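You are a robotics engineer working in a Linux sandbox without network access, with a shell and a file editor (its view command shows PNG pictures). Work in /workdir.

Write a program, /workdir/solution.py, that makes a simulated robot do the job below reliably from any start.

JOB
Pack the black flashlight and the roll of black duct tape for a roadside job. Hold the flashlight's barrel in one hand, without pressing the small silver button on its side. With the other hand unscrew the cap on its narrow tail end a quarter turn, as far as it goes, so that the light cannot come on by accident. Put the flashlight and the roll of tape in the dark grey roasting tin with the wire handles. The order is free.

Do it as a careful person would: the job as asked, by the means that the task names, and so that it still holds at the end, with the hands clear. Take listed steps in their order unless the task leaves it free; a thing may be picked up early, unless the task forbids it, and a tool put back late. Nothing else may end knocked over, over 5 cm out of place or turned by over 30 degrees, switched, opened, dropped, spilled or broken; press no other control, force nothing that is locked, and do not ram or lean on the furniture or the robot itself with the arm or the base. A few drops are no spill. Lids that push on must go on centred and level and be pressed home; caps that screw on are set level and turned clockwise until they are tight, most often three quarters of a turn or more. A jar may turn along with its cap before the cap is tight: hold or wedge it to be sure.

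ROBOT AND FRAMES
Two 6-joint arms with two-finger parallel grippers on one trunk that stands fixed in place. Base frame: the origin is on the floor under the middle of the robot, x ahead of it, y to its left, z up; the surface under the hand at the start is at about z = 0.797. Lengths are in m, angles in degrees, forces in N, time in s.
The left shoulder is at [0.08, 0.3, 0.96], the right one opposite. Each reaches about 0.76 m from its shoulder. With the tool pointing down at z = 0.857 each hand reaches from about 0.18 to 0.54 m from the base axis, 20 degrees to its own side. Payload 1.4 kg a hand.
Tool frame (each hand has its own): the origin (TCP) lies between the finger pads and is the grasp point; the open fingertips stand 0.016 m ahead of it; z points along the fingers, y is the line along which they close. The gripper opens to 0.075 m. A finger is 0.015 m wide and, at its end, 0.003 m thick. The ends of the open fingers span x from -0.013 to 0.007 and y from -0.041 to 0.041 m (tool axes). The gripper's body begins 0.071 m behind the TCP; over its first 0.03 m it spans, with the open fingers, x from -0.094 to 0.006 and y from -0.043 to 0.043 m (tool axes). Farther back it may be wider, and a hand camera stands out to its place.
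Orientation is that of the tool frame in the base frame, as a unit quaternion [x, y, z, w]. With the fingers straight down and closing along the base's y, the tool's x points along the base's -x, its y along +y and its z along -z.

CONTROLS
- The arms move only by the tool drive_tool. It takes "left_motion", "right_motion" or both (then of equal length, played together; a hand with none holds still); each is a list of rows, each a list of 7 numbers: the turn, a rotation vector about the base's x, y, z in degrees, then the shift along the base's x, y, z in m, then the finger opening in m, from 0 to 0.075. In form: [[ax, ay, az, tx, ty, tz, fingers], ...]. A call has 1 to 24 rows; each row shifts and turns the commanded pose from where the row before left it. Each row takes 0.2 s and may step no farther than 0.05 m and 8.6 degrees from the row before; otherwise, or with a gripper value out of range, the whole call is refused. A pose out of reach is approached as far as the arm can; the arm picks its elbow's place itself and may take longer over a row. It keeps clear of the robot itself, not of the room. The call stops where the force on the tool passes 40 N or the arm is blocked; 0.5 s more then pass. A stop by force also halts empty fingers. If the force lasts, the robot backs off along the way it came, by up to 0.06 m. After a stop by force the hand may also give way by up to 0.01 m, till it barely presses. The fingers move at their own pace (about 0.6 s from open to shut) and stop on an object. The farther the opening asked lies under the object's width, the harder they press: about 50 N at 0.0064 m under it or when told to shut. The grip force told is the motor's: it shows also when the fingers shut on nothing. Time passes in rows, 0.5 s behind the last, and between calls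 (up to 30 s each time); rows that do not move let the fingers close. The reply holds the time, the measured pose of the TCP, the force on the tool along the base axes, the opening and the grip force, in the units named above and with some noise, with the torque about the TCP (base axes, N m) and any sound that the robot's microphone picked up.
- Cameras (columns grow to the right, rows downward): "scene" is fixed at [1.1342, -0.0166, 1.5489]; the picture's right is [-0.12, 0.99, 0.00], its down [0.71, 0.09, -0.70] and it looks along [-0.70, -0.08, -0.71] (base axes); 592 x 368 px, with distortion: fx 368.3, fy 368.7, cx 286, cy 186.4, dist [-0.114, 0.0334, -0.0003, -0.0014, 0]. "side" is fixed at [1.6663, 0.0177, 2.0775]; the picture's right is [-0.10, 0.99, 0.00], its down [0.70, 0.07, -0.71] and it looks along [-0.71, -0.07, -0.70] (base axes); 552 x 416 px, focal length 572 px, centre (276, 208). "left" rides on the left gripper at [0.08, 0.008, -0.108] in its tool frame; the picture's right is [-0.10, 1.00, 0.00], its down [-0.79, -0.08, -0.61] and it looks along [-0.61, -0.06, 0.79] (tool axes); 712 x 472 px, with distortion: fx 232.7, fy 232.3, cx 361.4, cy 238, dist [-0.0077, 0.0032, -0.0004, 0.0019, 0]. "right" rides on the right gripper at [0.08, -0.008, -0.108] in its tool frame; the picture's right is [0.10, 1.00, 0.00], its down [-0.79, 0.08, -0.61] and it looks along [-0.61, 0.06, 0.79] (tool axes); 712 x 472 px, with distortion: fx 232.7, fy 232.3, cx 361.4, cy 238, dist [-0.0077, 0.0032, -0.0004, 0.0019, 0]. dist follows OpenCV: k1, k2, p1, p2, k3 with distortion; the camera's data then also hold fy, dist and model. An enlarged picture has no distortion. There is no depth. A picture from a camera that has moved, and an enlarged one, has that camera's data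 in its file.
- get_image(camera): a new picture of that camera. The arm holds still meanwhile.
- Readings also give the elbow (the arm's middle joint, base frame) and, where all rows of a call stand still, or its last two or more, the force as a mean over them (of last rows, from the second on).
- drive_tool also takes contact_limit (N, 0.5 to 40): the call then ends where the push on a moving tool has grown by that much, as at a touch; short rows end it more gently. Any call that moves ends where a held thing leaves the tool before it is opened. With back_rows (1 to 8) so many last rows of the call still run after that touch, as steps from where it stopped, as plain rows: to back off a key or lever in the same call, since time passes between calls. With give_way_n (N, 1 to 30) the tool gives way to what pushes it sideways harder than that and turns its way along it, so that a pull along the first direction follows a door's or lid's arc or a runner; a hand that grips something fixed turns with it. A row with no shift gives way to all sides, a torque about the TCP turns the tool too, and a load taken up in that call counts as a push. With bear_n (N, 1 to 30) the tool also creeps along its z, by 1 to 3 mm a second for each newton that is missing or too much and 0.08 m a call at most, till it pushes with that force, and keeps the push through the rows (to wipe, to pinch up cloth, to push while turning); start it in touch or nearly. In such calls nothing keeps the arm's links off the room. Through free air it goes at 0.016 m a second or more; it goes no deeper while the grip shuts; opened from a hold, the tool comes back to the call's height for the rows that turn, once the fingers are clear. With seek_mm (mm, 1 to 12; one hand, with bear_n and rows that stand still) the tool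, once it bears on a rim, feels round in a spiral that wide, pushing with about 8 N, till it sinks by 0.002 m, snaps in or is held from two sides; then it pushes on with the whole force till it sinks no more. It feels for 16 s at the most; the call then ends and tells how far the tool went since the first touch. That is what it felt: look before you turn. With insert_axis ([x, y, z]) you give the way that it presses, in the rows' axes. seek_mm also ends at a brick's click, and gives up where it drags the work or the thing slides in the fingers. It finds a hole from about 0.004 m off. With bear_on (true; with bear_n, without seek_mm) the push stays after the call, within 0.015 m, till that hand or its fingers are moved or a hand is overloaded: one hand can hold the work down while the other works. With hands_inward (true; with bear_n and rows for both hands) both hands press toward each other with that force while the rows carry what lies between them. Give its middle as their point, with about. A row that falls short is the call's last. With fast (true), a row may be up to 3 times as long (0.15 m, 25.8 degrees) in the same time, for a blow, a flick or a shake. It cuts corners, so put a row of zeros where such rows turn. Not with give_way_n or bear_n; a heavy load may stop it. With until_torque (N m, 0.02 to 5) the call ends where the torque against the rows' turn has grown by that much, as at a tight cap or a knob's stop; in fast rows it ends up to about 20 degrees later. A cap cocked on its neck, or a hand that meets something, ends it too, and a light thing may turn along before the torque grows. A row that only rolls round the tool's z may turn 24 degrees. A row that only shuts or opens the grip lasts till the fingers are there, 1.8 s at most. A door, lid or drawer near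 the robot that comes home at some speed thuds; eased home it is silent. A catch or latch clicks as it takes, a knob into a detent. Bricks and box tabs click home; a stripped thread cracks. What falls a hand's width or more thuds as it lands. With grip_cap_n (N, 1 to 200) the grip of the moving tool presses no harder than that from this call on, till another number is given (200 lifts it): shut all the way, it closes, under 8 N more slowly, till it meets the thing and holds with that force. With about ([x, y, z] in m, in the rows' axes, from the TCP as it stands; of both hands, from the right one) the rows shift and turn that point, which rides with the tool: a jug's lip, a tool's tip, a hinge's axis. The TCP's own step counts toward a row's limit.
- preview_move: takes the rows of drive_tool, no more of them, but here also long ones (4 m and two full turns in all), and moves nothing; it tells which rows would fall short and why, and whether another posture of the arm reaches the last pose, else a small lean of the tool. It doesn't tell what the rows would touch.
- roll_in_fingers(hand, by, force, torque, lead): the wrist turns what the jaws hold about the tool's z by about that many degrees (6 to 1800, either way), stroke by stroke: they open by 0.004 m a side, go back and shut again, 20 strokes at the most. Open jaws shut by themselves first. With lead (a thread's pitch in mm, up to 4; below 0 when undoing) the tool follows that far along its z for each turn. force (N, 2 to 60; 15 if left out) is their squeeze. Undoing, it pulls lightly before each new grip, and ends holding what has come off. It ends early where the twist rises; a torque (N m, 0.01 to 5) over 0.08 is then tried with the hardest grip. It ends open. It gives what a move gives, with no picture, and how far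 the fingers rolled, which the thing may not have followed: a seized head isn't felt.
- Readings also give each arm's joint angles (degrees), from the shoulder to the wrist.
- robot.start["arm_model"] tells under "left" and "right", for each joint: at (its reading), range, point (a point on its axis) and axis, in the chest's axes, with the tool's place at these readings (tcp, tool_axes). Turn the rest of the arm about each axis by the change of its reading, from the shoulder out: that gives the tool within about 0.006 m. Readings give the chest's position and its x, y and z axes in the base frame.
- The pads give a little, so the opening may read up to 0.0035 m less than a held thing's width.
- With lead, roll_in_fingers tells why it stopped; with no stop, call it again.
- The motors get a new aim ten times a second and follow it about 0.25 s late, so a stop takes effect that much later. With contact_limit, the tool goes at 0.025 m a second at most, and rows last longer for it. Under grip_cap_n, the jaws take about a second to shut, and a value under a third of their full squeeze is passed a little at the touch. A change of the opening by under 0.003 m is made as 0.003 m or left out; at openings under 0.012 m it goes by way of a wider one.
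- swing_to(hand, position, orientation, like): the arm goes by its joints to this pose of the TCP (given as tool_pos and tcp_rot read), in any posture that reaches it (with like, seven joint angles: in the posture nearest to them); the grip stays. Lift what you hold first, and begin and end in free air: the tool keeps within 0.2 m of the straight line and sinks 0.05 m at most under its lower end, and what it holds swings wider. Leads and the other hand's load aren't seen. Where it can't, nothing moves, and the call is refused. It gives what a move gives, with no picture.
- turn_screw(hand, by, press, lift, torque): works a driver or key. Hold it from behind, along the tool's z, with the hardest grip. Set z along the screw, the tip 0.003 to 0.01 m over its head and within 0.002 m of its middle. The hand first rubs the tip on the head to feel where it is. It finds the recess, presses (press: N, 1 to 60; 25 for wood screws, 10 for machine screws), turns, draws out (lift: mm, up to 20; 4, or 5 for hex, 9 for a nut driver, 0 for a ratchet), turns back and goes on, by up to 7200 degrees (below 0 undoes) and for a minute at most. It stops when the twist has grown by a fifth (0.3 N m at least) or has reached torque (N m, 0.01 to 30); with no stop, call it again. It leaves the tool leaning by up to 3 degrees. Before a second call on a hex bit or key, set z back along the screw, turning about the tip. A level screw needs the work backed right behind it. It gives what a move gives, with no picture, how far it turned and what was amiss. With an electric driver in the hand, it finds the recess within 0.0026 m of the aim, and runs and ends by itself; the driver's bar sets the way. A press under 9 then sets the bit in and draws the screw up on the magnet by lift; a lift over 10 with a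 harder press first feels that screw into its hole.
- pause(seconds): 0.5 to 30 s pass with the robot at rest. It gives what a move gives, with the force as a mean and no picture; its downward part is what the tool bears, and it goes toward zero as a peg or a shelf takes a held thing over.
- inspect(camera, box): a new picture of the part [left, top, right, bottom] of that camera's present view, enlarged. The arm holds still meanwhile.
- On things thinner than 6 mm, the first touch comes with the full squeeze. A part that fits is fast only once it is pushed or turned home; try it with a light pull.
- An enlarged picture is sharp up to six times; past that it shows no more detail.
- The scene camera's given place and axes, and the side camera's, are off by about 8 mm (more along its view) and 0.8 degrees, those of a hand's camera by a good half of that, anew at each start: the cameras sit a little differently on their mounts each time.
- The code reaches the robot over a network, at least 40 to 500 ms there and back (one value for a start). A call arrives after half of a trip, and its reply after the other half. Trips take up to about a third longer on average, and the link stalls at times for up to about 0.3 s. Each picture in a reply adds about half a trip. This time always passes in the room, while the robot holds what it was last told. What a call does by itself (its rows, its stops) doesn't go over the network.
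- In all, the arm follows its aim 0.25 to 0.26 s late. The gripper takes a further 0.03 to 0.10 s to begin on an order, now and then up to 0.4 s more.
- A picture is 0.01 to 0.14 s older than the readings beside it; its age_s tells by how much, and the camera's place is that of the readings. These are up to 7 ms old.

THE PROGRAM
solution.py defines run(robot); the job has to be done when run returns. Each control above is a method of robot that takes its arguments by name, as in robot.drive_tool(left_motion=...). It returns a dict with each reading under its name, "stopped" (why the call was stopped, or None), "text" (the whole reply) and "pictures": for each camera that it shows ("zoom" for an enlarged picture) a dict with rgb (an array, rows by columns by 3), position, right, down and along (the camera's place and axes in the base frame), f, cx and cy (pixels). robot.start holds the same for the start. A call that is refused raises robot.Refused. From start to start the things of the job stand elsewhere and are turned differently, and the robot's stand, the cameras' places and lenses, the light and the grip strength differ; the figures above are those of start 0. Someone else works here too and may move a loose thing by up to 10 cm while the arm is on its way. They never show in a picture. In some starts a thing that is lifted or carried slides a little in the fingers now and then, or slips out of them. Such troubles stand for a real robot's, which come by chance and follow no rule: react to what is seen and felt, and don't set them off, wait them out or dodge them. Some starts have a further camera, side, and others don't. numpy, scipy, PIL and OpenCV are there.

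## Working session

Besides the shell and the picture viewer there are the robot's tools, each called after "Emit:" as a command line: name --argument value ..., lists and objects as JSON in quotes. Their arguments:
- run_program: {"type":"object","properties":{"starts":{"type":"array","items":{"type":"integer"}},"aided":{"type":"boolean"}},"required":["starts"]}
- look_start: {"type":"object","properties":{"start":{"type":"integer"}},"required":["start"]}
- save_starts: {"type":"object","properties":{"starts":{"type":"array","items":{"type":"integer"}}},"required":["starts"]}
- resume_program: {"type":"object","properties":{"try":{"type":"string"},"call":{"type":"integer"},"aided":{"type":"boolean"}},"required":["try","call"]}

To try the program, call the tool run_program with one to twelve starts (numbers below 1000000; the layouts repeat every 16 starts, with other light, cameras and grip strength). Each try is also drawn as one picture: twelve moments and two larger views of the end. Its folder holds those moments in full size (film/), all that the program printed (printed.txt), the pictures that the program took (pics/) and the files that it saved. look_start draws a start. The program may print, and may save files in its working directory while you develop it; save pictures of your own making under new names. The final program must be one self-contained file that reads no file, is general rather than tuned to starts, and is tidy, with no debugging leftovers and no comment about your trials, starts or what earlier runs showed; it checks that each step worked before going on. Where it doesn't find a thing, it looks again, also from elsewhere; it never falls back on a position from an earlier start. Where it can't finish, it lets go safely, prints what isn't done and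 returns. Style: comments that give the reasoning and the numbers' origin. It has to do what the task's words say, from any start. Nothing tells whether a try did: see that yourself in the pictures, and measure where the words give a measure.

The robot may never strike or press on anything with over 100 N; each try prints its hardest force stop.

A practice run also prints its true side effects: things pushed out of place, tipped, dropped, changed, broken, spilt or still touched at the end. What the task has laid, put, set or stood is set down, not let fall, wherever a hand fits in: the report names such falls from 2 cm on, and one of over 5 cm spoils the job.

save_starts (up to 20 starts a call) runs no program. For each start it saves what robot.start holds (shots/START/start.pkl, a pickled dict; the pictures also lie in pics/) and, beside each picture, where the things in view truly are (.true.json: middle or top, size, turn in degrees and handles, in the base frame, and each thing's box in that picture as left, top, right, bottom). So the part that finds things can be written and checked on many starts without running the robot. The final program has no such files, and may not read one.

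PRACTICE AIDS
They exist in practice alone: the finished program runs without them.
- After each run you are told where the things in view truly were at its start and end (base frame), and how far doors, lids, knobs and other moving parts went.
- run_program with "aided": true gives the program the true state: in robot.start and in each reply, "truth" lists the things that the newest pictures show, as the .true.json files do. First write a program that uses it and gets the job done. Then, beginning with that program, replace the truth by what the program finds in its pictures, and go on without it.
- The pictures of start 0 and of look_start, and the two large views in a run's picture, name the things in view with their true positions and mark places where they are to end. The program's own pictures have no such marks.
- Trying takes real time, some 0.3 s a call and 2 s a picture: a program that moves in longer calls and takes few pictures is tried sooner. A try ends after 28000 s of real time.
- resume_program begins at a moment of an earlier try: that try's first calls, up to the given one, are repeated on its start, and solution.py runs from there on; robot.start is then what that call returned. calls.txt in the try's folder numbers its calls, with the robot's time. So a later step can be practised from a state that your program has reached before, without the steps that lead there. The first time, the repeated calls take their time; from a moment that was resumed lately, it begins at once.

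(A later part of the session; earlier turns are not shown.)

Emit:
run_program --starts '[3,14]' --aided true

```text
start 3: the program ran to its end; ended at 483 s after 296 calls; force stops 0; side effects: duct tape was dropped, not set down; flashlight was let fall 5 cm into its place; duct tape roll was let fall 9 cm into its place; picture: runs/033_start3/film.png
truly, at the start (base frame, m): flashlight middle [0.522, 0.188, 0.814], turned 45.0 degrees; lockout tail cap middle [0.466, 0.244, 0.81], turned to -0.0 degrees (shut 0.0, open 90.0); roasting tin middle [0.504, -0.13, 0.822], turned 93.0 degrees; duct tape roll middle [0.72, 0.1, 0.824], turned -90.0 degrees; near left captive bolt middle [0.792, -0.277, 0.847], slid to -0.0 (shut 0.0, open 0.01); near second captive bolt middle [0.784, -0.418, 0.842], slid to -0.0 (shut 0.0, open 0.01); steel parts dish middle [0.79, 0.41, 0.818], turned -90.0 degrees; port gasket middle [0.831, -0.338, 0.869], turned -90.0 degrees
truly, at the end (base frame, m): flashlight middle [0.511, -0.076, 0.818], turned 56.0 degrees; lockout tail cap middle [0.447, -0.029, 0.814], turned to 90.0 degrees (shut 0.0, open 90.0); roasting tin middle [0.502, -0.129, 0.822], turned 93.0 degrees; duct tape roll middle [0.496, -0.185, 0.825], turned -150.0 degrees
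truly, parts that move: lockout tail cap turns from 0 (shut) to 90 (open) degrees: -0 at the start, -0 to 90 on the way, 90 at the end; near left captive bolt slides from 0 (shut) to 10 (open) mm: -0 at the start, -0 to -0 on the way, -0 at the end; near second captive bolt slides from 0 (shut) to 10 (open) mm: -0 at the start, -0 to -0 on the way, -0 at the end; flashlight button slides from 0 (shut) to 2 (open) mm: -0 at the start, -0 to -0 on the way, -0 at the end; pliers handle turns from 0 (shut) to 22 (open) degrees: -0 at the start, -0 to -0 on the way, -0 at the end; swivel drive turns from -10 (shut) to 115 (open) degrees: 0 at the start, 0 to 0 on the way, 0 at the end; far left captive bolt slides from 0 (shut) to 10 (open) mm: -0 at the start, -0 to -0 on the way, -0 at the end
Setback (put the flashlight in the tin): the flashlight slipped out of the fingers.
Setback (put the tape in the tin): the tape slipped out of the fingers.
The cap is at its stop, and the flashlight and the tape are in the tin.

start 14: the program ran to its end; ended at 360 s after 230 calls; force stops 0; side effects: flashlight was dropped, not set down; duct tape was dropped, not set down; flashlight was let fall 6 cm into its place; duct tape roll was let fall 7 cm into its place; picture: runs/033_start14/film.png
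truly, at the start (base frame, m): flashlight middle [0.522, 0.188, 0.814], turned 45.0 degrees; lockout tail cap middle [0.466, 0.244, 0.81], turned to 0.0 degrees (shut 0.0, open 90.0); roasting tin middle [0.518, -0.033, 0.822], turned 176.0 degrees; duct tape roll middle [0.755, 0.165, 0.824], turned 71.0 degrees; flashlight button middle [0.535, 0.175, 0.831], slid to -0.0 (shut 0.0, open 0.002); near left captive bolt middle [0.792, -0.277, 0.847], slid to -0.0 (shut 0.0, open 0.01); steel parts dish middle [0.79, 0.41, 0.818], turned -90.0 degrees; rail bolt middle [0.82, -0.397, 0.853], turned -90.0 degrees; port gasket middle [0.831, -0.338, 0.869], turned -90.0 degrees
truly, at the end (base frame, m): flashlight middle [0.465, -0.019, 0.818], turned -46.0 degrees; lockout tail cap middle [0.409, -0.077, 0.814], turned to 90.0 degrees (shut 0.0, open 90.0); roasting tin middle [0.517, -0.032, 0.822], turned 176.0 degrees; duct tape roll middle [0.576, -0.04, 0.825], turned 82.0 degrees
truly, parts that move: lockout tail cap turns from 0 (shut) to 90 (open) degrees: 0 at the start, 0 to 90 on the way, 90 at the end; flashlight button slides from 0 (shut) to 2 (open) mm: -0 at the start, -0 to -0 on the way, -0 at the end; near left captive bolt slides from 0 (shut) to 10 (open) mm: -0 at the start, -0 to -0 on the way, -0 at the end; pliers handle turns from 0 (shut) to 22 (open) degrees: -0 at the start, -0 to -0 on the way, -0 at the end; swivel drive turns from -10 (shut) to 115 (open) degrees: 0 at the start, 0 to 0 on the way, 0 at the end
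Setback (put the flashlight in the tin): the flashlight slipped out of the fingers.
Setback (put the tape in the tin): the tape slipped out of the fingers.
The cap is at its stop, and the flashlight and the tape are in the tin.
```

```bash
cd /workdir; for s in 3 14; do echo "######## $s"; sed -n '/DROP flashlight/,$p' runs/033_start$s/log.txt | grep -E "^(==|--|DROP)|AIM|track.*flashlight" | cut -c1-140 | head -48; done
```

```text
######## 3
DROP flashlight
== recover #112
== survey  #112
== search_tin  #112
== pack flashlight #117
-- route flashlight 0.99 right pick direct None
== pick right flashlight  #117
  track #121 flashlight q=0.65 0.4s p[479 -71 819] h-30 t2 off[-9.3 10.7  5.4] rot[0.1 0.7 1.8] true[501 -84 818] cap90.0
  track #121 flashlight q=0.87 0.4s p[496 -81 823] h-30 t1 off[7.6 0.8 9.4] rot[0.4 3.2 2.1] true[501 -84 818] cap90.0
  track #124 flashlight q=0.62 0.4s p[490 -78 815] h-30 t4 off[-6.   3.5 -8.4] rot[ 0.3  2.9 -0.3] true[501 -84 818] cap90.0
  track #124 flashlight q=0.76 0.4s p[498 -83 823] h-29 t1 off[ 1.8 -1.6  0.4] rot[0.  0.6 0.1] true[501 -84 818] cap90.0
  track #128 flashlight q=0.73 0.4s p[491 -79 823] h-30 t2 off[-7.   4.  -0.8] rot[-0.1 -3.  -0.7] true[501 -84 818] cap90.0
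  track #140 flashlight q=0.84 0.3s p[498 -88 855] h-30 t1 off[ 4.9 -3.4  0.7] rot[0.  0.4 0.2] true[501 -89 850] cap90.0
-- route flashlight 1.00 right held direct ('held', array([-31.4,   0.6,  -4.7]), array([0., 2., 1.]))
== lay_in_tin right #140
  track #144 flashlight q=0.76 0.3s p[495 -73 905] h-37 t5 off[-0.1  0.2 -1. ] rot[ 0.  -1.   0.1] true[498 -75 900] cap90.0
  Ztrack #145 flashlight q=0.67 0.1s p[485 -74 899] h-40 t3 off[-9.9 -1.6 -5.3] rot[-0.   2.4 -2.9] true[498 -75 900] cap90.0
  Ztrack #145 flashlight q=0.56 0.1s p[485 -73 900] h-37 t5 off[-10.   -0.8  -4.1] rot[ 0.1  0.3 -0.4] true[498 -75 900] cap90.0
  Ztrack #146 flashlight q=0.45 0.2s p[469 -67 900] h-29 t9 off[-26.3   6.1  -4.9] rot[-0.  -3.6  8.3] true[498 -75 900] cap90.0
  Ztrack #146 flashlight q=0.53 0.2s p[483 -73 902] h-34 t7 off[-11.5   0.2  -3.2] rot[ 0.1 -1.9  3.1] true[498 -75 900] cap90.0
  AIM flashlight error [ 2. -3. -1.] move [ 10.  -2. -86.] turn [1. 4. 1.] inside [ 54.  -6. -31.]
  track #148 flashlight q=0.83 0.2s p[504 -74 879] h-36 t3 off[ 0.2  0.2 -0.6] rot[0.  0.7 0.3] true[506 -74 875] cap90.0
  Ztrack #149 flashlight q=0.66 0.2s p[492 -75 871] h-38 t3 off[-12.1  -2.2  -7.3] rot[-0.   0.9 -2.5] true[506 -74 875] cap90.0
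  Ztrack #149 flashlight q=0.60 0.1s p[490 -77 870] h-36 t4 off[-13.6  -4.1  -8.5] rot[ 0.1 -0.6 -0.2] true[506 -74 875] cap90.0
  Ztrack #150 flashlight q=0.43 0.3s p[483 -62 885] h-34 t4 off[-20.7  12.1   5.3] rot[-0.   0.6  2.1] true[506 -74 875] cap90.0
  Ztrack #150 flashlight q=0.53 0.2s p[483 -70 868] h-36 t5 off[-20.9   3.3 -11.7] rot[ 0.2 -1.5  0. ] true[506 -74 875] cap90.0
  AIM flashlight error [ 4. -3. -5.] move [  5.  -3. -65.] turn [-1.  4. -0.] inside [ 54.  -6. -31.]
== search_tin  #163
== survey  #166
== pack tape #166
-- route tape -0.96 left pick direct None
== haul #166
-- route tape 0.55 left pick relay None
== pick left tape  #191
-- route tape 0.56 left held relay ('held', array([-36.8,  30.4, -13.1]), array([ -13.,   -4., -118.]))
== lay left  #210
-- route tape 0.81 right pick direct None
== pick right tape  #226
-- route tape 0.84 right held direct ('held', array([-33.8,  32.5, -15.9]), array([ 15., -34.,  42.]))
== lay_in_tin right #246
DROP tape
== recover #251
== survey  #251
== search_tin  #251
== pack tape #253
-- route tape 0.94 right pick direct None
== pick right tape  #253
-- route tape 0.95 right held direct ('held', array([ -8.7, -47.2, -17. ]), array([ -3., -12.,   1.]))
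######## 14
DROP flashlight
== recover #79
== survey  #79
== search_tin  #79
== pack flashlight #86
-- route flashlight 0.95 right pick direct None
== pick right flashlight  #86
  track #90 flashlight q=0.72 0.4s p[455 -42 825] h-50 t2 off[-16.8   1.9  10.8] rot[0.  0.  0.7] true[458 -49 818] cap90.0
  track #93 flashlight q=0.70 0.4s p[453 -39 823] h-50 t4 off[-2.2  2.2 -1.2] rot[-0.1 -1.4 -0.1] true[458 -49 818] cap90.0
  track #93 flashlight q=0.56 0.4s p[452 -39 820] h-50 t4 off[-2.7  2.7 -4.6] rot[-0.2 -1.2 -0.1] true[458 -49 818] cap90.0
  track #98 flashlight q=0.75 0.4s p[455 -42 819] h-50 t4 off[ 2.8 -3.2 -1.3] rot[-0.1 -0.3  0.1] true[458 -49 818] cap90.0
  track #109 flashlight q=0.89 0.2s p[455 -49 850] h-50 t2 off[ 2.8 -3.2  1.5] rot[0.  2.7 0.4] true[456 -52 847] cap90.0
-- route flashlight 0.95 right held direct ('held', array([-32.5,   0.1,  -0.7]), array([ 2., -8., -0.]))
== lay_in_tin right #109
  track #112 flashlight q=0.82 0.2s p[481 -21 902] h46 t3 off[ 0.3 -0.2 -0. ] rot[-0.  -0.3 -0.1] true[483 -19 899] cap90.0
  Ztrack #113 flashlight q=0.74 0.2s p[493 -10 889] h46 t2 off[ 11.5  10.  -13.6] rot[ 0.  -0.1  0.9] true[483 -19 899] cap90.0
  Ztrack #114 flashlight q=0.45 0.2s p[482 -23 898] h41 t4 off[ 0.6 -1.4 -4.6] rot[-0.  -1.5 -4.9] true[483 -19 899] cap90.0
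  Ztrack #114 flashlight q=0.54 0.2s p[499 -21 906] h50 t3 off[17.9  0.6  2.6] rot[-0.   3.5  3.9] true[483 -19 899] cap90.0
  AIM flashlight error [ 4.  5. -1.] move [-16.   2. -84.] turn [-3. -2.  0.] inside [ 54.  -6. -31.]
  track #116 flashlight q=0.91 0.2s p[465 -21 879] h46 t2 off[ 0.4 -0.3  0.2] rot[ 0.  -0.3 -0.4] true[467 -21 875] cap90.0
  Ztrack #117 flashlight q=0.50 0.2s p[466 -36 880] h48 t2 off[  0.9 -15.9   1.9] rot[ 0.  -0.8  1.9] true[467 -21 875] cap90.0
  Ztrack #117 flashlight q=0.65 0.2s p[475 -11 863] h47 t1 off[ 10.    9.8 -15. ] rot[-0.   0.6  1.6] true[467 -21 875] cap90.0
  Ztrack #118 flashlight q=0.37 0.2s p[470 -25 876] h44 t2 off[ 4.8 -4.5 -3.8] rot[ 0.  -0.4 -1.6] true[467 -21 875] cap90.0
  Ztrack #118 flashlight q=0.61 0.2s p[480 -20 878] h48 t1 off[15.1  1.  -1.8] rot[0.1 2.5 2.5] true[467 -21 875] cap90.0
  AIM flashlight error [ 3.  3. -2.] move [ -0.   2. -61.] turn [ 1. -1. -1.] inside [ 54.  -6. -31.]
== search_tin  #132
== survey  #134
== pack tape #134
-- route tape -2.48 left pick relay None
== haul #134
-- route tape 0.67 left pick direct None
== pick left tape  #159
-- route tape 0.66 left held direct ('held', array([ -0.4,  47. , -14.7]), array([  0., -38.,  -0.]))
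== lay_in_tin left #177
DROP tape
== recover #182
== survey  #182
== search_tin  #182
== pack tape #185
-- route tape 0.81 right pick direct None
== pick right tape  #185
-- route tape 0.84 right held direct ('held', array([28.2, 39.4, -0.2]), array([ 46., -13., 145.]))
== lay_in_tin right #201
  AIM tape error [ 2. -1.  1.] move [ -4.  -2. -82.] turn [-0. -1. -0.] inside [-60.   4.   2.]
  AIM tape error [-1. -2. -4.] move [ -6.   2. -62.] turn [ 0. -1. -1.] inside [-60.   4.   2.]
== search_tin  #227
```

```bash
cd /workdir; cat src/*.py > solution.py; python3 -m py_compile solution.py; awk 'length>104' solution.py; cp solution.py bak/final_034.py; cp -r src bak/src_034; python3 -m pyflakes solution.py 2>&1 | head
```

```text
python3.13: No module named pyflakes
```

Emit:
run_program --starts '[109,110,111,112,113,114]'

```text
start 109: the program ran to its end; ended at 362 s after 225 calls; force stops 0; side effects: none; picture: runs/034_start109/film.png
truly, at the start (base frame, m): flashlight middle [0.472, 0.038, 0.814], turned 45.0 degrees; lockout tail cap middle [0.416, 0.094, 0.81], turned to 0.0 degrees (shut 0.0, open 90.0); roasting tin middle [0.468, -0.313, 0.822], turned -94.0 degrees; duct tape roll middle [0.751, 0.013, 0.824], turned 71.0 degrees; flashlight button middle [0.485, 0.025, 0.831], slid to -0.0 (shut 0.0, open 0.002); steel parts dish middle [0.74, 0.26, 0.818], turned -90.0 degrees; sponge middle [0.71, 0.48, 0.813]; trim clip tool middle [0.786, -0.152, 0.813], turned -90.0 degrees; universal joint middle [0.805, -0.372, 0.807], turned 57.0 degrees; pliers handle middle [0.811, -0.316, 0.805], turned to -0.0 degrees (shut 0.0, open 22.0); hose pliers middle [0.822, -0.298, 0.805], turned -90.0 degrees; port gasket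 middle [0.781, -0.488, 0.869], turned -90.0 degrees; near second captive bolt middle [0.734, -0.568, 0.842], slid to -0.0 (shut 0.0, open 0.01); swivel drive middle [0.814, -0.386, 0.807], turned to 0.0 degrees (shut -10.0, open 115.0); rail bolt middle [0.77, -0.547, 0.853], turned -90.0 degrees; magnetic pick-up tool middle [0.848, -0.325, 0.812], turned 140.0 degrees
truly, at the end (base frame, m): flashlight middle [0.483, -0.262, 0.818], turned 46.0 degrees; lockout tail cap middle [0.425, -0.207, 0.814], turned to 90.0 degrees (shut 0.0, open 90.0); roasting tin middle [0.468, -0.313, 0.822], turned -94.0 degrees; duct tape roll middle [0.459, -0.37, 0.825], turned 115.0 degrees; flashlight button middle [0.495, -0.274, 0.835], slid to -0.0 (shut 0.0, open 0.002); sponge middle [0.71, 0.48, 0.813]; near second captive bolt middle [0.734, -0.568, 0.842], slid to -0.0 (shut 0.0, open 0.01)
truly, parts that move: lockout tail cap turns from 0 (shut) to 90 (open) degrees: 0 at the start, 0 to 90 on the way, 90 at the end; flashlight button slides from 0 (shut) to 2 (open) mm: -0 at the start, -0 to -0 on the way, -0 at the end; pliers handle turns from 0 (shut) to 22 (open) degrees: -0 at the start, -0 to -0 on the way, -0 at the end; near second captive bolt slides from 0 (shut) to 10 (open) mm: -0 at the start, -0 to -0 on the way, -0 at the end; swivel drive turns from -10 (shut) to 115 (open) degrees: 0 at the start, 0 to 0 on the way, 0 at the end; near left captive bolt slides from 0 (shut) to 10 (open) mm: -0 at the start, -0 to -0 on the way, -0 at the end; far left captive bolt slides from 0 (shut) to 10 (open) mm: -0 at the start, -0 to -0 on the way, -0 at the end
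The cap is at its stop, and the flashlight and the tape are in the tin.

start 110: the program ran to its end; ended at 328 s after 206 calls; force stops 0; side effects: none; picture: runs/034_start110/film.png
truly, at the start (base frame, m): flashlight middle [0.522, 0.188, 0.814], turned 45.0 degrees; lockout tail cap middle [0.466, 0.244, 0.81], turned to -0.0 degrees (shut 0.0, open 90.0); roasting tin middle [0.518, -0.033, 0.822], turned 176.0 degrees; duct tape roll middle [0.755, 0.165, 0.824], turned 71.0 degrees; flashlight button middle [0.535, 0.175, 0.831], slid to -0.0 (shut 0.0, open 0.002); near left captive bolt middle [0.792, -0.277, 0.847], slid to -0.0 (shut 0.0, open 0.01); steel parts dish middle [0.79, 0.41, 0.818], turned -90.0 degrees; rail bolt middle [0.82, -0.397, 0.853], turned -90.0 degrees; port gasket middle [0.831, -0.338, 0.869], turned -90.0 degrees
truly, at the end (base frame, m): flashlight middle [0.468, -0.039, 0.818], turned 35.0 degrees; lockout tail cap middle [0.421, 0.026, 0.814], turned to 90.0 degrees (shut 0.0, open 90.0); roasting tin middle [0.518, -0.033, 0.822], turned 176.0 degrees; duct tape roll middle [0.569, -0.038, 0.825], turned 71.0 degrees
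truly, parts that move: lockout tail cap turns from 0 (shut) to 90 (open) degrees: -0 at the start, -0 to 90 on the way, 90 at the end; flashlight button slides from 0 (shut) to 2 (open) mm: -0 at the start, -0 to -0 on the way, -0 at the end; near left captive bolt slides from 0 (shut) to 10 (open) mm: -0 at the start, -0 to -0 on the way, -0 at the end; pliers handle turns from 0 (shut) to 22 (open) degrees: -0 at the start, -0 to -0 on the way, -0 at the end
The cap is at its stop, and the flashlight and the tape are in the tin.

start 111: the program ran to its end; ended at 388 s after 251 calls; force stops 0; side effects: none; picture: runs/034_start111/film.png
truly, at the start (base frame, m): flashlight middle [0.522, 0.188, 0.814], turned 45.0 degrees; lockout tail cap middle [0.466, 0.244, 0.81], turned to 0.0 degrees (shut 0.0, open 90.0); roasting tin middle [0.521, -0.258, 0.822], turned -129.0 degrees; duct tape roll middle [0.754, 0.157, 0.824], turned 92.0 degrees; flashlight button middle [0.535, 0.175, 0.831], slid to -0.0 (shut 0.0, open 0.002); near left captive bolt middle [0.792, -0.277, 0.847], slid to -0.0 (shut 0.0, open 0.01); near second captive bolt middle [0.784, -0.418, 0.842], slid to -0.0 (shut 0.0, open 0.01); steel parts dish middle [0.79, 0.41, 0.818], turned -90.0 degrees; rail bolt middle [0.82, -0.397, 0.853], turned -90.0 degrees; port gasket middle [0.831, -0.338, 0.869], turned -90.0 degrees
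truly, at the end (base frame, m): flashlight middle [0.561, -0.228, 0.818], turned 12.0 degrees; lockout tail cap middle [0.545, -0.15, 0.814], turned to 90.0 degrees (shut 0.0, open 90.0); roasting tin middle [0.521, -0.258, 0.822], turned -129.0 degrees; duct tape roll middle [0.477, -0.292, 0.825], turned 134.0 degrees; flashlight button middle [0.565, -0.245, 0.835], slid to -0.0 (shut 0.0, open 0.002)
truly, parts that move: lockout tail cap turns from 0 (shut) to 90 (open) degrees: 0 at the start, 0 to 90 on the way, 90 at the end; flashlight button slides from 0 (shut) to 2 (open) mm: -0 at the start, -0 to -0 on the way, -0 at the end; near left captive bolt slides from 0 (shut) to 10 (open) mm: -0 at the start, -0 to -0 on the way, -0 at the end; near second captive bolt slides from 0 (shut) to 10 (open) mm: -0 at the start, -0 to -0 on the way, -0 at the end; pliers handle turns from 0 (shut) to 22 (open) degrees: -0 at the start, -0 to -0 on the way, -0 at the end; swivel drive turns from -10 (shut) to 115 (open) degrees: 0 at the start, 0 to 0 on the way, 0 at the end; far left captive bolt slides from 0 (shut) to 10 (open) mm: -0 at the start, -0 to -0 on the way, -0 at the end; near third captive bolt slides from 0 (shut) to 10 (open) mm: -0 at the start, -0 to -0 on the way, -0 at the end
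The cap is at its stop, and the flashlight and the tape are in the tin.

start 112: the program ran to its end; ended at 389 s after 265 calls; force stops 0; side effects: none; picture: runs/034_start112/film.png
truly, at the start (base frame, m): flashlight middle [0.472, 0.138, 0.814], turned 45.0 degrees; lockout tail cap middle [0.416, 0.194, 0.81], turned to 0.0 degrees (shut 0.0, open 90.0); roasting tin middle [0.485, -0.226, 0.822], turned 76.0 degrees; duct tape roll middle [0.751, 0.114, 0.824], turned -76.0 degrees; flashlight button middle [0.485, 0.125, 0.831], slid to -0.0 (shut 0.0, open 0.002); near left captive bolt middle [0.742, -0.327, 0.847], slid to -0.0 (shut 0.0, open 0.01); steel parts dish middle [0.74, 0.36, 0.818], turned -90.0 degrees; port gasket middle [0.781, -0.388, 0.869], turned -90.0 degrees; rail bolt middle [0.77, -0.447, 0.853], turned -90.0 degrees; trim clip tool middle [0.786, -0.052, 0.813], turned -90.0 degrees; universal joint middle [0.805, -0.272, 0.807], turned 57.0 degrees; swivel drive middle [0.814, -0.286, 0.807], turned to 0.0 degrees (shut -10.0, open 115.0); sponge middle [0.71, 0.58, 0.813]; pliers handle middle [0.811, -0.216, 0.805], turned to -0.0 degrees (shut 0.0, open 22.0); hose pliers middle [0.822, -0.198, 0.805], turned -90.0 degrees; port gasket middle [0.834, -0.338, 0.869], turned -90.0 degrees
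truly, at the end (base frame, m): flashlight middle [0.501, -0.178, 0.818], turned 40.0 degrees; lockout tail cap middle [0.449, -0.117, 0.814], turned to 90.0 degrees (shut 0.0, open 90.0); roasting tin middle [0.485, -0.226, 0.822], turned 76.0 degrees; duct tape roll middle [0.465, -0.279, 0.825], turned -152.0 degrees; sponge middle [0.71, 0.58, 0.813]; flashlight button middle [0.512, -0.191, 0.835], slid to -0.0 (shut 0.0, open 0.002); near second captive bolt middle [0.734, -0.468, 0.842], slid to -0.0 (shut 0.0, open 0.01); near third captive bolt middle [0.75, -0.57, 0.842], slid to -0.0 (shut 0.0, open 0.01)
truly, parts that move: lockout tail cap turns from 0 (shut) to 90 (open) degrees: 0 at the start, 0 to 90 on the way, 90 at the end; flashlight button slides from 0 (shut) to 2 (open) mm: -0 at the start, -0 to -0 on the way, -0 at the end; near left captive bolt slides from 0 (shut) to 10 (open) mm: -0 at the start, -0 to -0 on the way, -0 at the end; swivel drive turns from -10 (shut) to 115 (open) degrees: 0 at the start, 0 to 0 on the way, 0 at the end; pliers handle turns from 0 (shut) to 22 (open) degrees: -0 at the start, -0 to -0 on the way, -0 at the end; near third captive bolt slides from 0 (shut) to 10 (open) mm: -0 at the start, -0 to -0 on the way, -0 at the end; far left captive bolt slides from 0 (shut) to 10 (open) mm: -0 at the start, -0 to -0 on the way, -0 at the end; near second captive bolt slides from 0 (shut) to 10 (open) mm: -0 at the start, -0 to -0 on the way, -0 at the end
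Setback (put the tape in the tin): the tape slipped out of the fingers.
The cap is at its stop, and the flashlight and the tape are in the tin.

start 113: the program ran to its end; ended at 327 s after 222 calls; force stops 0; side effects: none; picture: runs/034_start113/film.png
truly, at the start (base frame, m): flashlight middle [0.472, 0.038, 0.814], turned 45.0 degrees; lockout tail cap middle [0.416, 0.094, 0.81], turned to -0.0 degrees (shut 0.0, open 90.0); roasting tin middle [0.448, -0.249, 0.822], turned 93.0 degrees; duct tape roll middle [0.739, 0.024, 0.824], turned -24.0 degrees; flashlight button middle [0.485, 0.025, 0.831], slid to -0.0 (shut 0.0, open 0.002); steel parts dish middle [0.74, 0.26, 0.818], turned -90.0 degrees; trim clip tool middle [0.786, -0.152, 0.813], turned -90.0 degrees; near left captive bolt middle [0.742, -0.427, 0.847], slid to -0.0 (shut 0.0, open 0.01); sponge middle [0.71, 0.48, 0.813]; universal joint middle [0.805, -0.372, 0.807], turned 57.0 degrees; pliers handle middle [0.811, -0.316, 0.805], turned to -0.0 degrees (shut 0.0, open 22.0); hose pliers middle [0.822, -0.298, 0.805], turned -90.0 degrees; port gasket middle [0.781, -0.488, 0.869], turned -90.0 degrees; near second captive bolt middle [0.734, -0.568, 0.842], slid to -0.0 (shut 0.0, open 0.01); swivel drive middle [0.814, -0.386, 0.807], turned to 0.0 degrees (shut -10.0, open 115.0); rail bolt middle [0.77, -0.547, 0.853], turned -90.0 degrees
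truly, at the end (base frame, m): flashlight middle [0.456, -0.194, 0.818], turned 55.0 degrees; lockout tail cap middle [0.39, -0.147, 0.814], turned to 89.9 degrees (shut 0.0, open 90.0); roasting tin middle [0.448, -0.249, 0.822], turned 93.0 degrees; duct tape roll middle [0.453, -0.304, 0.825], turned 21.0 degrees; flashlight button middle [0.469, -0.203, 0.835], slid to -0.0 (shut 0.0, open 0.002); near second captive bolt middle [0.734, -0.568, 0.842], slid to -0.0 (shut 0.0, open 0.01)
truly, parts that move: lockout tail cap turns from 0 (shut) to 90 (open) degrees: -0 at the start, -0 to 90 on the way, 89.9 at the end; flashlight button slides from 0 (shut) to 2 (open) mm: -0 at the start, -0 to -0 on the way, -0 at the end; near left captive bolt slides from 0 (shut) to 10 (open) mm: -0 at the start, -0 to -0 on the way, -0 at the end; pliers handle turns from 0 (shut) to 22 (open) degrees: -0 at the start, -0 to -0 on the way, -0 at the end; near second captive bolt slides from 0 (shut) to 10 (open) mm: -0 at the start, -0 to -0 on the way, -0 at the end; swivel drive turns from -10 (shut) to 115 (open) degrees: 0 at the start, 0 to 0 on the way, 0 at the end; far left captive bolt slides from 0 (shut) to 10 (open) mm: -0 at the start, -0 to -0 on the way, -0 at the end; swivel block turns from -40 (shut) to 40 (open) degrees: -0 at the start, -0 to -0 on the way, -0 at the end
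The cap is at its stop, and the flashlight and the tape are in the tin.

start 114: the program ran to its end; ended at 339 s after 238 calls; force stops 0; side effects: none; picture: runs/034_start114/film.png
truly, at the start (base frame, m): flashlight middle [0.522, 0.188, 0.814], turned 45.0 degrees; lockout tail cap middle [0.466, 0.244, 0.81], turned to 0.0 degrees (shut 0.0, open 90.0); roasting tin middle [0.561, -0.284, 0.822], turned -69.0 degrees; duct tape roll middle [0.738, 0.189, 0.824], turned 126.0 degrees; flashlight button middle [0.535, 0.175, 0.831], slid to -0.0 (shut 0.0, open 0.002); near left captive bolt middle [0.792, -0.277, 0.847], slid to -0.0 (shut 0.0, open 0.01); near second captive bolt middle [0.784, -0.418, 0.842], slid to -0.0 (shut 0.0, open 0.01); steel parts dish middle [0.79, 0.41, 0.818], turned -90.0 degrees; rail bolt middle [0.82, -0.397, 0.853], turned -90.0 degrees; port gasket middle [0.831, -0.338, 0.869], turned -90.0 degrees
truly, at the end (base frame, m): flashlight middle [0.554, -0.231, 0.818], turned 70.0 degrees; lockout tail cap middle [0.479, -0.204, 0.814], turned to 90.0 degrees (shut 0.0, open 90.0); roasting tin middle [0.561, -0.284, 0.822], turned -69.0 degrees; duct tape roll middle [0.581, -0.351, 0.825], turned 56.0 degrees; flashlight button middle [0.57, -0.237, 0.835], slid to -0.0 (shut 0.0, open 0.002)
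truly, parts that move: lockout tail cap turns from 0 (shut) to 90 (open) degrees: 0 at the start, 0 to 90 on the way, 90 at the end; flashlight button slides from 0 (shut) to 2 (open) mm: -0 at the start, -0 to -0 on the way, -0 at the end; near left captive bolt slides from 0 (shut) to 10 (open) mm: -0 at the start, -0 to -0 on the way, -0 at the end; near second captive bolt slides from 0 (shut) to 10 (open) mm: -0 at the start, -0 to -0 on the way, -0 at the end; pliers handle turns from 0 (shut) to 22 (open) degrees: -0 at the start, -0 to -0 on the way, -0 at the end; swivel drive turns from -10 (shut) to 115 (open) degrees: 0 at the start, 0 to 0 on the way, 0 at the end; far left captive bolt slides from 0 (shut) to 10 (open) mm: -0 at the start, -0 to -0 on the way, -0 at the end; near third captive bolt slides from 0 (shut) to 10 (open) mm: -0 at the start, -0 to -0 on the way, -0 at the end
The cap is at its stop, and the flashlight and the tape are in the tin.
```

Emit:
run_program --starts '[115,116,117,118,119,120]'

```text
start 115: the program ran to its end; ended at 323 s after 240 calls; force stops 0; side effects: none; picture: runs/035_start115/film.png
truly, at the start (base frame, m): flashlight middle [0.522, 0.188, 0.814], turned 45.0 degrees; lockout tail cap middle [0.466, 0.244, 0.81], turned to -0.0 degrees (shut 0.0, open 90.0); roasting tin middle [0.504, -0.13, 0.822], turned 93.0 degrees; duct tape roll middle [0.72, 0.1, 0.824], turned -90.0 degrees; near left captive bolt middle [0.792, -0.277, 0.847], slid to -0.0 (shut 0.0, open 0.01); near second captive bolt middle [0.784, -0.418, 0.842], slid to -0.0 (shut 0.0, open 0.01); steel parts dish middle [0.79, 0.41, 0.818], turned -90.0 degrees; port gasket middle [0.831, -0.338,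 0.869], turned -90.0 degrees
truly, at the end (base frame, m): flashlight middle [0.511, -0.079, 0.818], turned 53.0 degrees; lockout tail cap middle [0.447, -0.031, 0.814], turned to 90.0 degrees (shut 0.0, open 90.0); roasting tin middle [0.504, -0.13, 0.822], turned 93.0 degrees; duct tape roll middle [0.501, -0.187, 0.825], turned -154.0 degrees
truly, parts that move: lockout tail cap turns from 0 (shut) to 90 (open) degrees: -0 at the start, -0 to 90 on the way, 90 at the end; near left captive bolt slides from 0 (shut) to 10 (open) mm: -0 at the start, -0 to -0 on the way, -0 at the end; near second captive bolt slides from 0 (shut) to 10 (open) mm: -0 at the start, -0 to -0 on the way, -0 at the end; flashlight button slides from 0 (shut) to 2 (open) mm: -0 at the start, -0 to -0 on the way, -0 at the end; pliers handle turns from 0 (shut) to 22 (open) degrees: -0 at the start, -0 to -0 on the way, -0 at the end; swivel drive turns from -10 (shut) to 115 (open) degrees: 0 at the start, 0 to 0 on the way, 0 at the end
The cap is at its stop, and the flashlight and the tape are in the tin.

start 116: the program ran to its end; ended at 341 s after 241 calls; force stops 0; side effects: none; picture: runs/035_start116/film.png
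truly, at the start (base frame, m): flashlight middle [0.472, 0.138, 0.814], turned 45.0 degrees; lockout tail cap middle [0.416, 0.194, 0.81], turned to 0.0 degrees (shut 0.0, open 90.0); roasting tin middle [0.469, -0.286, 0.822], turned 108.0 degrees; duct tape roll middle [0.678, 0.104, 0.824], turned 98.0 degrees; flashlight button middle [0.485, 0.125, 0.831], slid to -0.0 (shut 0.0, open 0.002); near left captive bolt middle [0.742, -0.327, 0.847], slid to -0.0 (shut 0.0, open 0.01); steel parts dish middle [0.74, 0.36, 0.818], turned -90.0 degrees; near second captive bolt middle [0.734, -0.468, 0.842], slid to -0.0 (shut 0.0, open 0.01); port gasket middle [0.781, -0.388, 0.869], turned -90.0 degrees; rail bolt middle [0.77, -0.447, 0.853], turned -90.0 degrees; trim clip tool middle [0.786, -0.052, 0.813], turned -90.0 degrees; universal joint middle [0.805, -0.272, 0.807], turned 57.0 degrees; swivel drive middle [0.814, -0.286, 0.807], turned to 0.0 degrees (shut -10.0, open 115.0); pliers handle middle [0.811, -0.216, 0.805], turned to -0.0 degrees (shut 0.0, open 22.0); sponge middle [0.71, 0.58, 0.813]; hose pliers middle [0.822, -0.198, 0.805], turned -90.0 degrees
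truly, at the end (base frame, m): flashlight middle [0.469, -0.233, 0.818], turned 69.0 degrees; lockout tail cap middle [0.394, -0.204, 0.814], turned to 90.0 degrees (shut 0.0, open 90.0); roasting tin middle [0.469, -0.286, 0.822], turned 109.0 degrees; duct tape roll middle [0.488, -0.34, 0.825], turned -81.0 degrees; flashlight button middle [0.485, -0.239, 0.835], slid to -0.0 (shut 0.0, open 0.002); sponge middle [0.71, 0.58, 0.813]; near second captive bolt middle [0.734, -0.468, 0.842], slid to -0.0 (shut 0.0, open 0.01); near third captive bolt middle [0.75, -0.57, 0.842], slid to -0.0 (shut 0.0, open 0.01)
truly, parts that move: lockout tail cap turns from 0 (shut) to 90 (open) degrees: 0 at the start, 0 to 90 on the way, 90 at the end; flashlight button slides from 0 (shut) to 2 (open) mm: -0 at the start, -0 to -0 on the way, -0 at the end; near left captive bolt slides from 0 (shut) to 10 (open) mm: -0 at the start, -0 to -0 on the way, -0 at the end; near second captive bolt slides from 0 (shut) to 10 (open) mm: -0 at the start, -0 to -0 on the way, -0 at the end; swivel drive turns from -10 (shut) to 115 (open) degrees: 0 at the start, 0 to 0 on the way, 0 at the end; pliers handle turns from 0 (shut) to 22 (open) degrees: -0 at the start, -0 to -0 on the way, -0 at the end; near third captive bolt slides from 0 (shut) to 10 (open) mm: -0 at the start, -0 to -0 on the way, -0 at the end
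The cap is at its stop, and the flashlight and the tape are in the tin.

start 117: the program ran to its end; ended at 383 s after 249 calls; force stops 0; side effects: none; picture: runs/035_start117/film.png
truly, at the start (base frame, m): flashlight middle [0.472, 0.138, 0.814], turned 45.0 degrees; lockout tail cap middle [0.416, 0.194, 0.81], turned to 0.0 degrees (shut 0.0, open 90.0); roasting tin middle [0.436, -0.179, 0.822], turned -99.0 degrees; duct tape roll middle [0.708, 0.12, 0.824], turned -179.0 degrees; flashlight button middle [0.485, 0.125, 0.831], slid to -0.0 (shut 0.0, open 0.002); near left captive bolt middle [0.742, -0.327, 0.847], slid to -0.0 (shut 0.0, open 0.01); steel parts dish middle [0.74, 0.36, 0.818], turned -90.0 degrees; port gasket middle [0.781, -0.388, 0.869], turned -90.0 degrees; rail bolt middle [0.77, -0.447, 0.853], turned -90.0 degrees; trim clip tool middle [0.786, -0.052, 0.813], turned -90.0 degrees; universal joint middle [0.805, -0.272, 0.807], turned 57.0 degrees; swivel drive middle [0.814, -0.286, 0.807], turned to 0.0 degrees (shut -10.0, open 115.0); sponge middle [0.71, 0.58, 0.813]; pliers handle middle [0.811, -0.216, 0.805], turned to -0.0 degrees (shut 0.0, open 22.0); hose pliers middle [0.822, -0.198, 0.805], turned -90.0 degrees; port gasket middle [0.834, -0.338, 0.869], turned -90.0 degrees
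truly, at the end (base frame, m): flashlight middle [0.453, -0.136, 0.818], turned 41.0 degrees; lockout tail cap middle [0.4, -0.075, 0.814], turned to 89.6 degrees (shut 0.0, open 90.0); roasting tin middle [0.436, -0.179, 0.822], turned -99.0 degrees; duct tape roll middle [0.417, -0.232, 0.825], turned 97.0 degrees; sponge middle [0.71, 0.58, 0.813]; near second captive bolt middle [0.734, -0.468, 0.842], slid to -0.0 (shut 0.0, open 0.01); near third captive bolt middle [0.75, -0.57, 0.842], slid to -0.0 (shut 0.0, open 0.01); flashlight button middle [0.464, -0.149, 0.835], slid to -0.0 (shut 0.0, open 0.002)
truly, parts that move: lockout tail cap turns from 0 (shut) to 90 (open) degrees: 0 at the start, 0 to 90 on the way, 89.6 at the end; flashlight button slides from 0 (shut) to 2 (open) mm: -0 at the start, -0 to -0 on the way, -0 at the end; near left captive bolt slides from 0 (shut) to 10 (open) mm: -0 at the start, -0 to -0 on the way, -0 at the end; swivel drive turns from -10 (shut) to 115 (open) degrees: 0 at the start, 0 to 0 on the way, 0 at the end; pliers handle turns from 0 (shut) to 22 (open) degrees: -0 at the start, -0 to -0 on the way, -0 at the end; near third captive bolt slides from 0 (shut) to 10 (open) mm: -0 at the start, -0 to -0 on the way, -0 at the end; near second captive bolt slides from 0 (shut) to 10 (open) mm: -0 at the start, -0 to -0 on the way, -0 at the end; far left captive bolt slides from 0 (shut) to 10 (open) mm: -0 at the start, -0 to -0 on the way, -0 at the end
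Setback (put the tape in the tin): the tape slipped out of the fingers.
The cap is at its stop, and the flashlight and the tape are in the tin.

start 118: the program ran to its end; ended at 325 s after 219 calls; force stops 0; side effects: none; picture: runs/035_start118/film.png
truly, at the start (base frame, m): flashlight middle [0.472, 0.138, 0.814], turned 45.0 degrees; lockout tail cap middle [0.416, 0.194, 0.81], turned to -0.0 degrees (shut 0.0, open 90.0); roasting tin middle [0.466, -0.233, 0.822], turned 162.0 degrees; duct tape roll middle [0.681, 0.158, 0.824], turned 169.0 degrees; flashlight button middle [0.485, 0.125, 0.831], slid to -0.0 (shut 0.0, open 0.002); near left captive bolt middle [0.742, -0.327, 0.847], slid to -0.0 (shut 0.0, open 0.01); steel parts dish middle [0.74, 0.36, 0.818], turned -90.0 degrees; port gasket middle [0.781, -0.388, 0.869], turned -90.0 degrees; rail bolt middle [0.77, -0.447, 0.853], turned -90.0 degrees; trim clip tool middle [0.786, -0.052, 0.813], turned -90.0 degrees; universal joint middle [0.805, -0.272, 0.807], turned 57.0 degrees; swivel drive middle [0.814, -0.286, 0.807], turned to 0.0 degrees (shut -10.0, open 115.0); sponge middle [0.71, 0.58, 0.813]; pliers handle middle [0.811, -0.216, 0.805], turned to -0.0 degrees (shut 0.0, open 22.0); hose pliers middle [0.822, -0.198, 0.805], turned -90.0 degrees; port gasket middle [0.834, -0.338, 0.869], turned -90.0 degrees
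truly, at the end (base frame, m): flashlight middle [0.415, -0.229, 0.818], turned 22.0 degrees; lockout tail cap middle [0.386, -0.155, 0.814], turned to 90.0 degrees (shut 0.0, open 90.0); roasting tin middle [0.466, -0.233, 0.822], turned 162.0 degrees; duct tape roll middle [0.504, -0.233, 0.825], turned 122.0 degrees; flashlight button middle [0.422, -0.245, 0.835], slid to -0.0 (shut 0.0, open 0.002); sponge middle [0.71, 0.58, 0.813]; near second captive bolt middle [0.734, -0.468, 0.842], slid to -0.0 (shut 0.0, open 0.01); near third captive bolt middle [0.75, -0.57, 0.842], slid to -0.0 (shut 0.0, open 0.01)
truly, parts that move: lockout tail cap turns from 0 (shut) to 90 (open) degrees: -0 at the start, -0 to 90 on the way, 90 at the end; flashlight button slides from 0 (shut) to 2 (open) mm: -0 at the start, -0 to -0 on the way, -0 at the end; near left captive bolt slides from 0 (shut) to 10 (open) mm: -0 at the start, -0 to -0 on the way, -0 at the end; swivel drive turns from -10 (shut) to 115 (open) degrees: 0 at the start, 0 to 0 on the way, 0 at the end; pliers handle turns from 0 (shut) to 22 (open) degrees: -0 at the start, -0 to -0 on the way, -0 at the end; near third captive bolt slides from 0 (shut) to 10 (open) mm: -0 at the start, -0 to -0 on the way, -0 at the end; far left captive bolt slides from 0 (shut) to 10 (open) mm: -0 at the start, -0 to -0 on the way, -0 at the end; near second captive bolt slides from 0 (shut) to 10 (open) mm: -0 at the start, -0 to -0 on the way, -0 at the end
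The cap is at its stop, and the flashlight and the tape are in the tin.

start 119: the program ran to its end; ended at 393 s after 251 calls; force stops 0; side effects: none; picture: runs/035_start119/film.png
truly, at the start (base frame, m): flashlight middle [0.472, 0.038, 0.814], turned 45.0 degrees; lockout tail cap middle [0.416, 0.094, 0.81], turned to 0.0 degrees (shut 0.0, open 90.0); roasting tin middle [0.477, -0.245, 0.822], turned -88.0 degrees; duct tape roll middle [0.702, 0.034, 0.824], turned 170.0 degrees; flashlight button middle [0.485, 0.025, 0.831], slid to -0.0 (shut 0.0, open 0.002); steel parts dish middle [0.74, 0.26, 0.818], turned -90.0 degrees; trim clip tool middle [0.786, -0.152, 0.813], turned -90.0 degrees; sponge middle [0.71, 0.48, 0.813]; universal joint middle [0.805, -0.372, 0.807], turned 57.0 degrees; pliers handle middle [0.811, -0.316, 0.805], turned to -0.0 degrees (shut 0.0, open 22.0); hose pliers middle [0.822, -0.298, 0.805], turned -90.0 degrees; port gasket middle [0.781, -0.488, 0.869], turned -90.0 degrees; swivel drive middle [0.814, -0.386, 0.807], turned to 0.0 degrees (shut -10.0, open 115.0); near second captive bolt middle [0.734, -0.568, 0.842], slid to -0.0 (shut 0.0, open 0.01); rail bolt middle [0.77, -0.547, 0.853], turned -90.0 degrees
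truly, at the end (base frame, m): flashlight middle [0.485, -0.19, 0.818], turned 54.0 degrees; lockout tail cap middle [0.421, -0.143, 0.814], turned to 89.9 degrees (shut 0.0, open 90.0); roasting tin middle [0.477, -0.245, 0.822], turned -88.0 degrees; duct tape roll middle [0.473, -0.3, 0.825], turned -114.0 degrees; sponge middle [0.71, 0.48, 0.813]; flashlight button middle [0.499, -0.201, 0.835], slid to -0.0 (shut 0.0, open 0.002); near second captive bolt middle [0.734, -0.568, 0.842], slid to -0.0 (shut 0.0, open 0.01)
truly, parts that move: lockout tail cap turns from 0 (shut) to 90 (open) degrees: 0 at the start, 0 to 90 on the way, 89.9 at the end; flashlight button slides from 0 (shut) to 2 (open) mm: -0 at the start, -0 to -0 on the way, -0 at the end; pliers handle turns from 0 (shut) to 22 (open) degrees: -0 at the start, -0 to -0 on the way, -0 at the end; swivel drive turns from -10 (shut) to 115 (open) degrees: 0 at the start, 0 to 0 on the way, 0 at the end; near second captive bolt slides from 0 (shut) to 10 (open) mm: -0 at the start, -0 to -0 on the way, -0 at the end; near left captive bolt slides from 0 (shut) to 10 (open) mm: -0 at the start, -0 to -0 on the way, -0 at the end; far left captive bolt slides from 0 (shut) to 10 (open) mm: -0 at the start, -0 to -0 on the way, -0 at the end
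The cap is at its stop, and the flashlight and the tape are in the tin.

start 120: the program ran to its end; ended at 399 s after 259 calls; force stops 0; side effects: none; picture: runs/035_start120/film.png
truly, at the start (base frame, m): flashlight middle [0.472, 0.238, 0.814], turned 45.0 degrees; lockout tail cap middle [0.416, 0.294, 0.81], turned to -0.0 degrees (shut 0.0, open 90.0); roasting tin middle [0.485, -0.194, 0.822], turned 103.0 degrees; duct tape roll middle [0.728, 0.222, 0.824], turned -87.0 degrees; flashlight button middle [0.485, 0.225, 0.831], slid to -0.0 (shut 0.0, open 0.002); near second captive bolt middle [0.734, -0.368, 0.842], slid to -0.0 (shut 0.0, open 0.01); near left captive bolt middle [0.742, -0.227, 0.847], slid to -0.0 (shut 0.0, open 0.01); rail bolt middle [0.77, -0.347, 0.853], turned -90.0 degrees; port gasket middle [0.781, -0.288, 0.869], turned -90.0 degrees; steel parts dish middle [0.74, 0.46, 0.818], turned -90.0 degrees; near third captive bolt middle [0.75, -0.47, 0.842], slid to -0.0 (shut 0.0, open 0.01); port gasket middle [0.797, -0.392, 0.869], turned -90.0 degrees; rail bolt middle [0.785, -0.455, 0.853], turned -90.0 degrees; universal joint middle [0.805, -0.172, 0.807], turned 57.0 degrees; intake manifold middle [0.823, -0.378, 0.835], turned -90.0 degrees; swivel drive middle [0.814, -0.186, 0.807], turned to 0.0 degrees (shut -10.0, open 115.0)
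truly, at the end (base frame, m): flashlight middle [0.485, -0.139, 0.818], turned 63.0 degrees; lockout tail cap middle [0.414, -0.103, 0.814], turned to 90.0 degrees (shut 0.0, open 90.0); roasting tin middle [0.485, -0.194, 0.822], turned 103.0 degrees; duct tape roll middle [0.486, -0.241, 0.825], turned 3.0 degrees; sponge middle [0.71, 0.68, 0.813]
truly, parts that move: lockout tail cap turns from 0 (shut) to 90 (open) degrees: -0 at the start, -0 to 90 on the way, 90 at the end; flashlight button slides from 0 (shut) to 2 (open) mm: -0 at the start, -0 to -0 on the way, -0 at the end; near second captive bolt slides from 0 (shut) to 10 (open) mm: -0 at the start, -0 to -0 on the way, -0 at the end; near left captive bolt slides from 0 (shut) to 10 (open) mm: -0 at the start, -0 to -0 on the way, -0 at the end; near third captive bolt slides from 0 (shut) to 10 (open) mm: -0 at the start, -0 to -0 on the way, -0 at the end; swivel drive turns from -10 (shut) to 115 (open) degrees: 0 at the start, 0 to 0 on the way, 0 at the end; pliers handle turns from 0 (shut) to 22 (open) degrees: -0 at the start, -0 to -0 on the way, -0 at the end; far left captive bolt slides from 0 (shut) to 10 (open) mm: -0 at the start, -0 to -0 on the way, -0 at the end
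The cap is at its stop, and the flashlight and the tape are in the tin.
```

```bash
cd /workdir && cmp solution.py bak/final_034.py && echo same && python -m py_compile solution.py && wc -l solution.py && ls runs | tail -20 && grep -nE "open\(|imwrite|pickle|truth|np\.save|np\.load|start [0-9]|TODO|DEBUG|debug" solution.py
```

```text
same
1630 solution.py
029_start108
030_start108
030_start14
030_start3
031_start108
032_start108
033_start14
033_start3
034_start109
034_start110
034_start111
034_start112
034_start113
034_start114
035_start115
035_start116
035_start117
035_start118
035_start119
035_start120
```

```bash
cd /workdir && ls runs/035_start117 && cat runs/035_start117/printed.txt && for d in runs/034_* runs/035_*; do echo "== $d"; cat $d/printed.txt; done
```

```text
calls.txt
film
film.png
pics
printed.txt
solution.py
Setback (put the tape in the tin): the tape slipped out of the fingers.
The cap is at its stop, and the flashlight and the tape are in the tin.
== runs/034_start109
The cap is at its stop, and the flashlight and the tape are in the tin.
== runs/034_start110
The cap is at its stop, and the flashlight and the tape are in the tin.
== runs/034_start111
The cap is at its stop, and the flashlight and the tape are in the tin.
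== runs/034_start112
Setback (put the tape in the tin): the tape slipped out of the fingers.
The cap is at its stop, and the flashlight and the tape are in the tin.
== runs/034_start113
The cap is at its stop, and the flashlight and the tape are in the tin.
== runs/034_start114
The cap is at its stop, and the flashlight and the tape are in the tin.
== runs/035_start115
The cap is at its stop, and the flashlight and the tape are in the tin.
== runs/035_start116
The cap is at its stop, and the flashlight and the tape are in the tin.
== runs/035_start117
Setback (put the tape in the tin): the tape slipped out of the fingers.
The cap is at its stop, and the flashlight and the tape are in the tin.
== runs/035_start118
The cap is at its stop, and the flashlight and the tape are in the tin.
== runs/035_start119
The cap is at its stop, and the flashlight and the tape are in the tin.
== runs/035_start120
The cap is at its stop, and the flashlight and the tape are in the tin.
```

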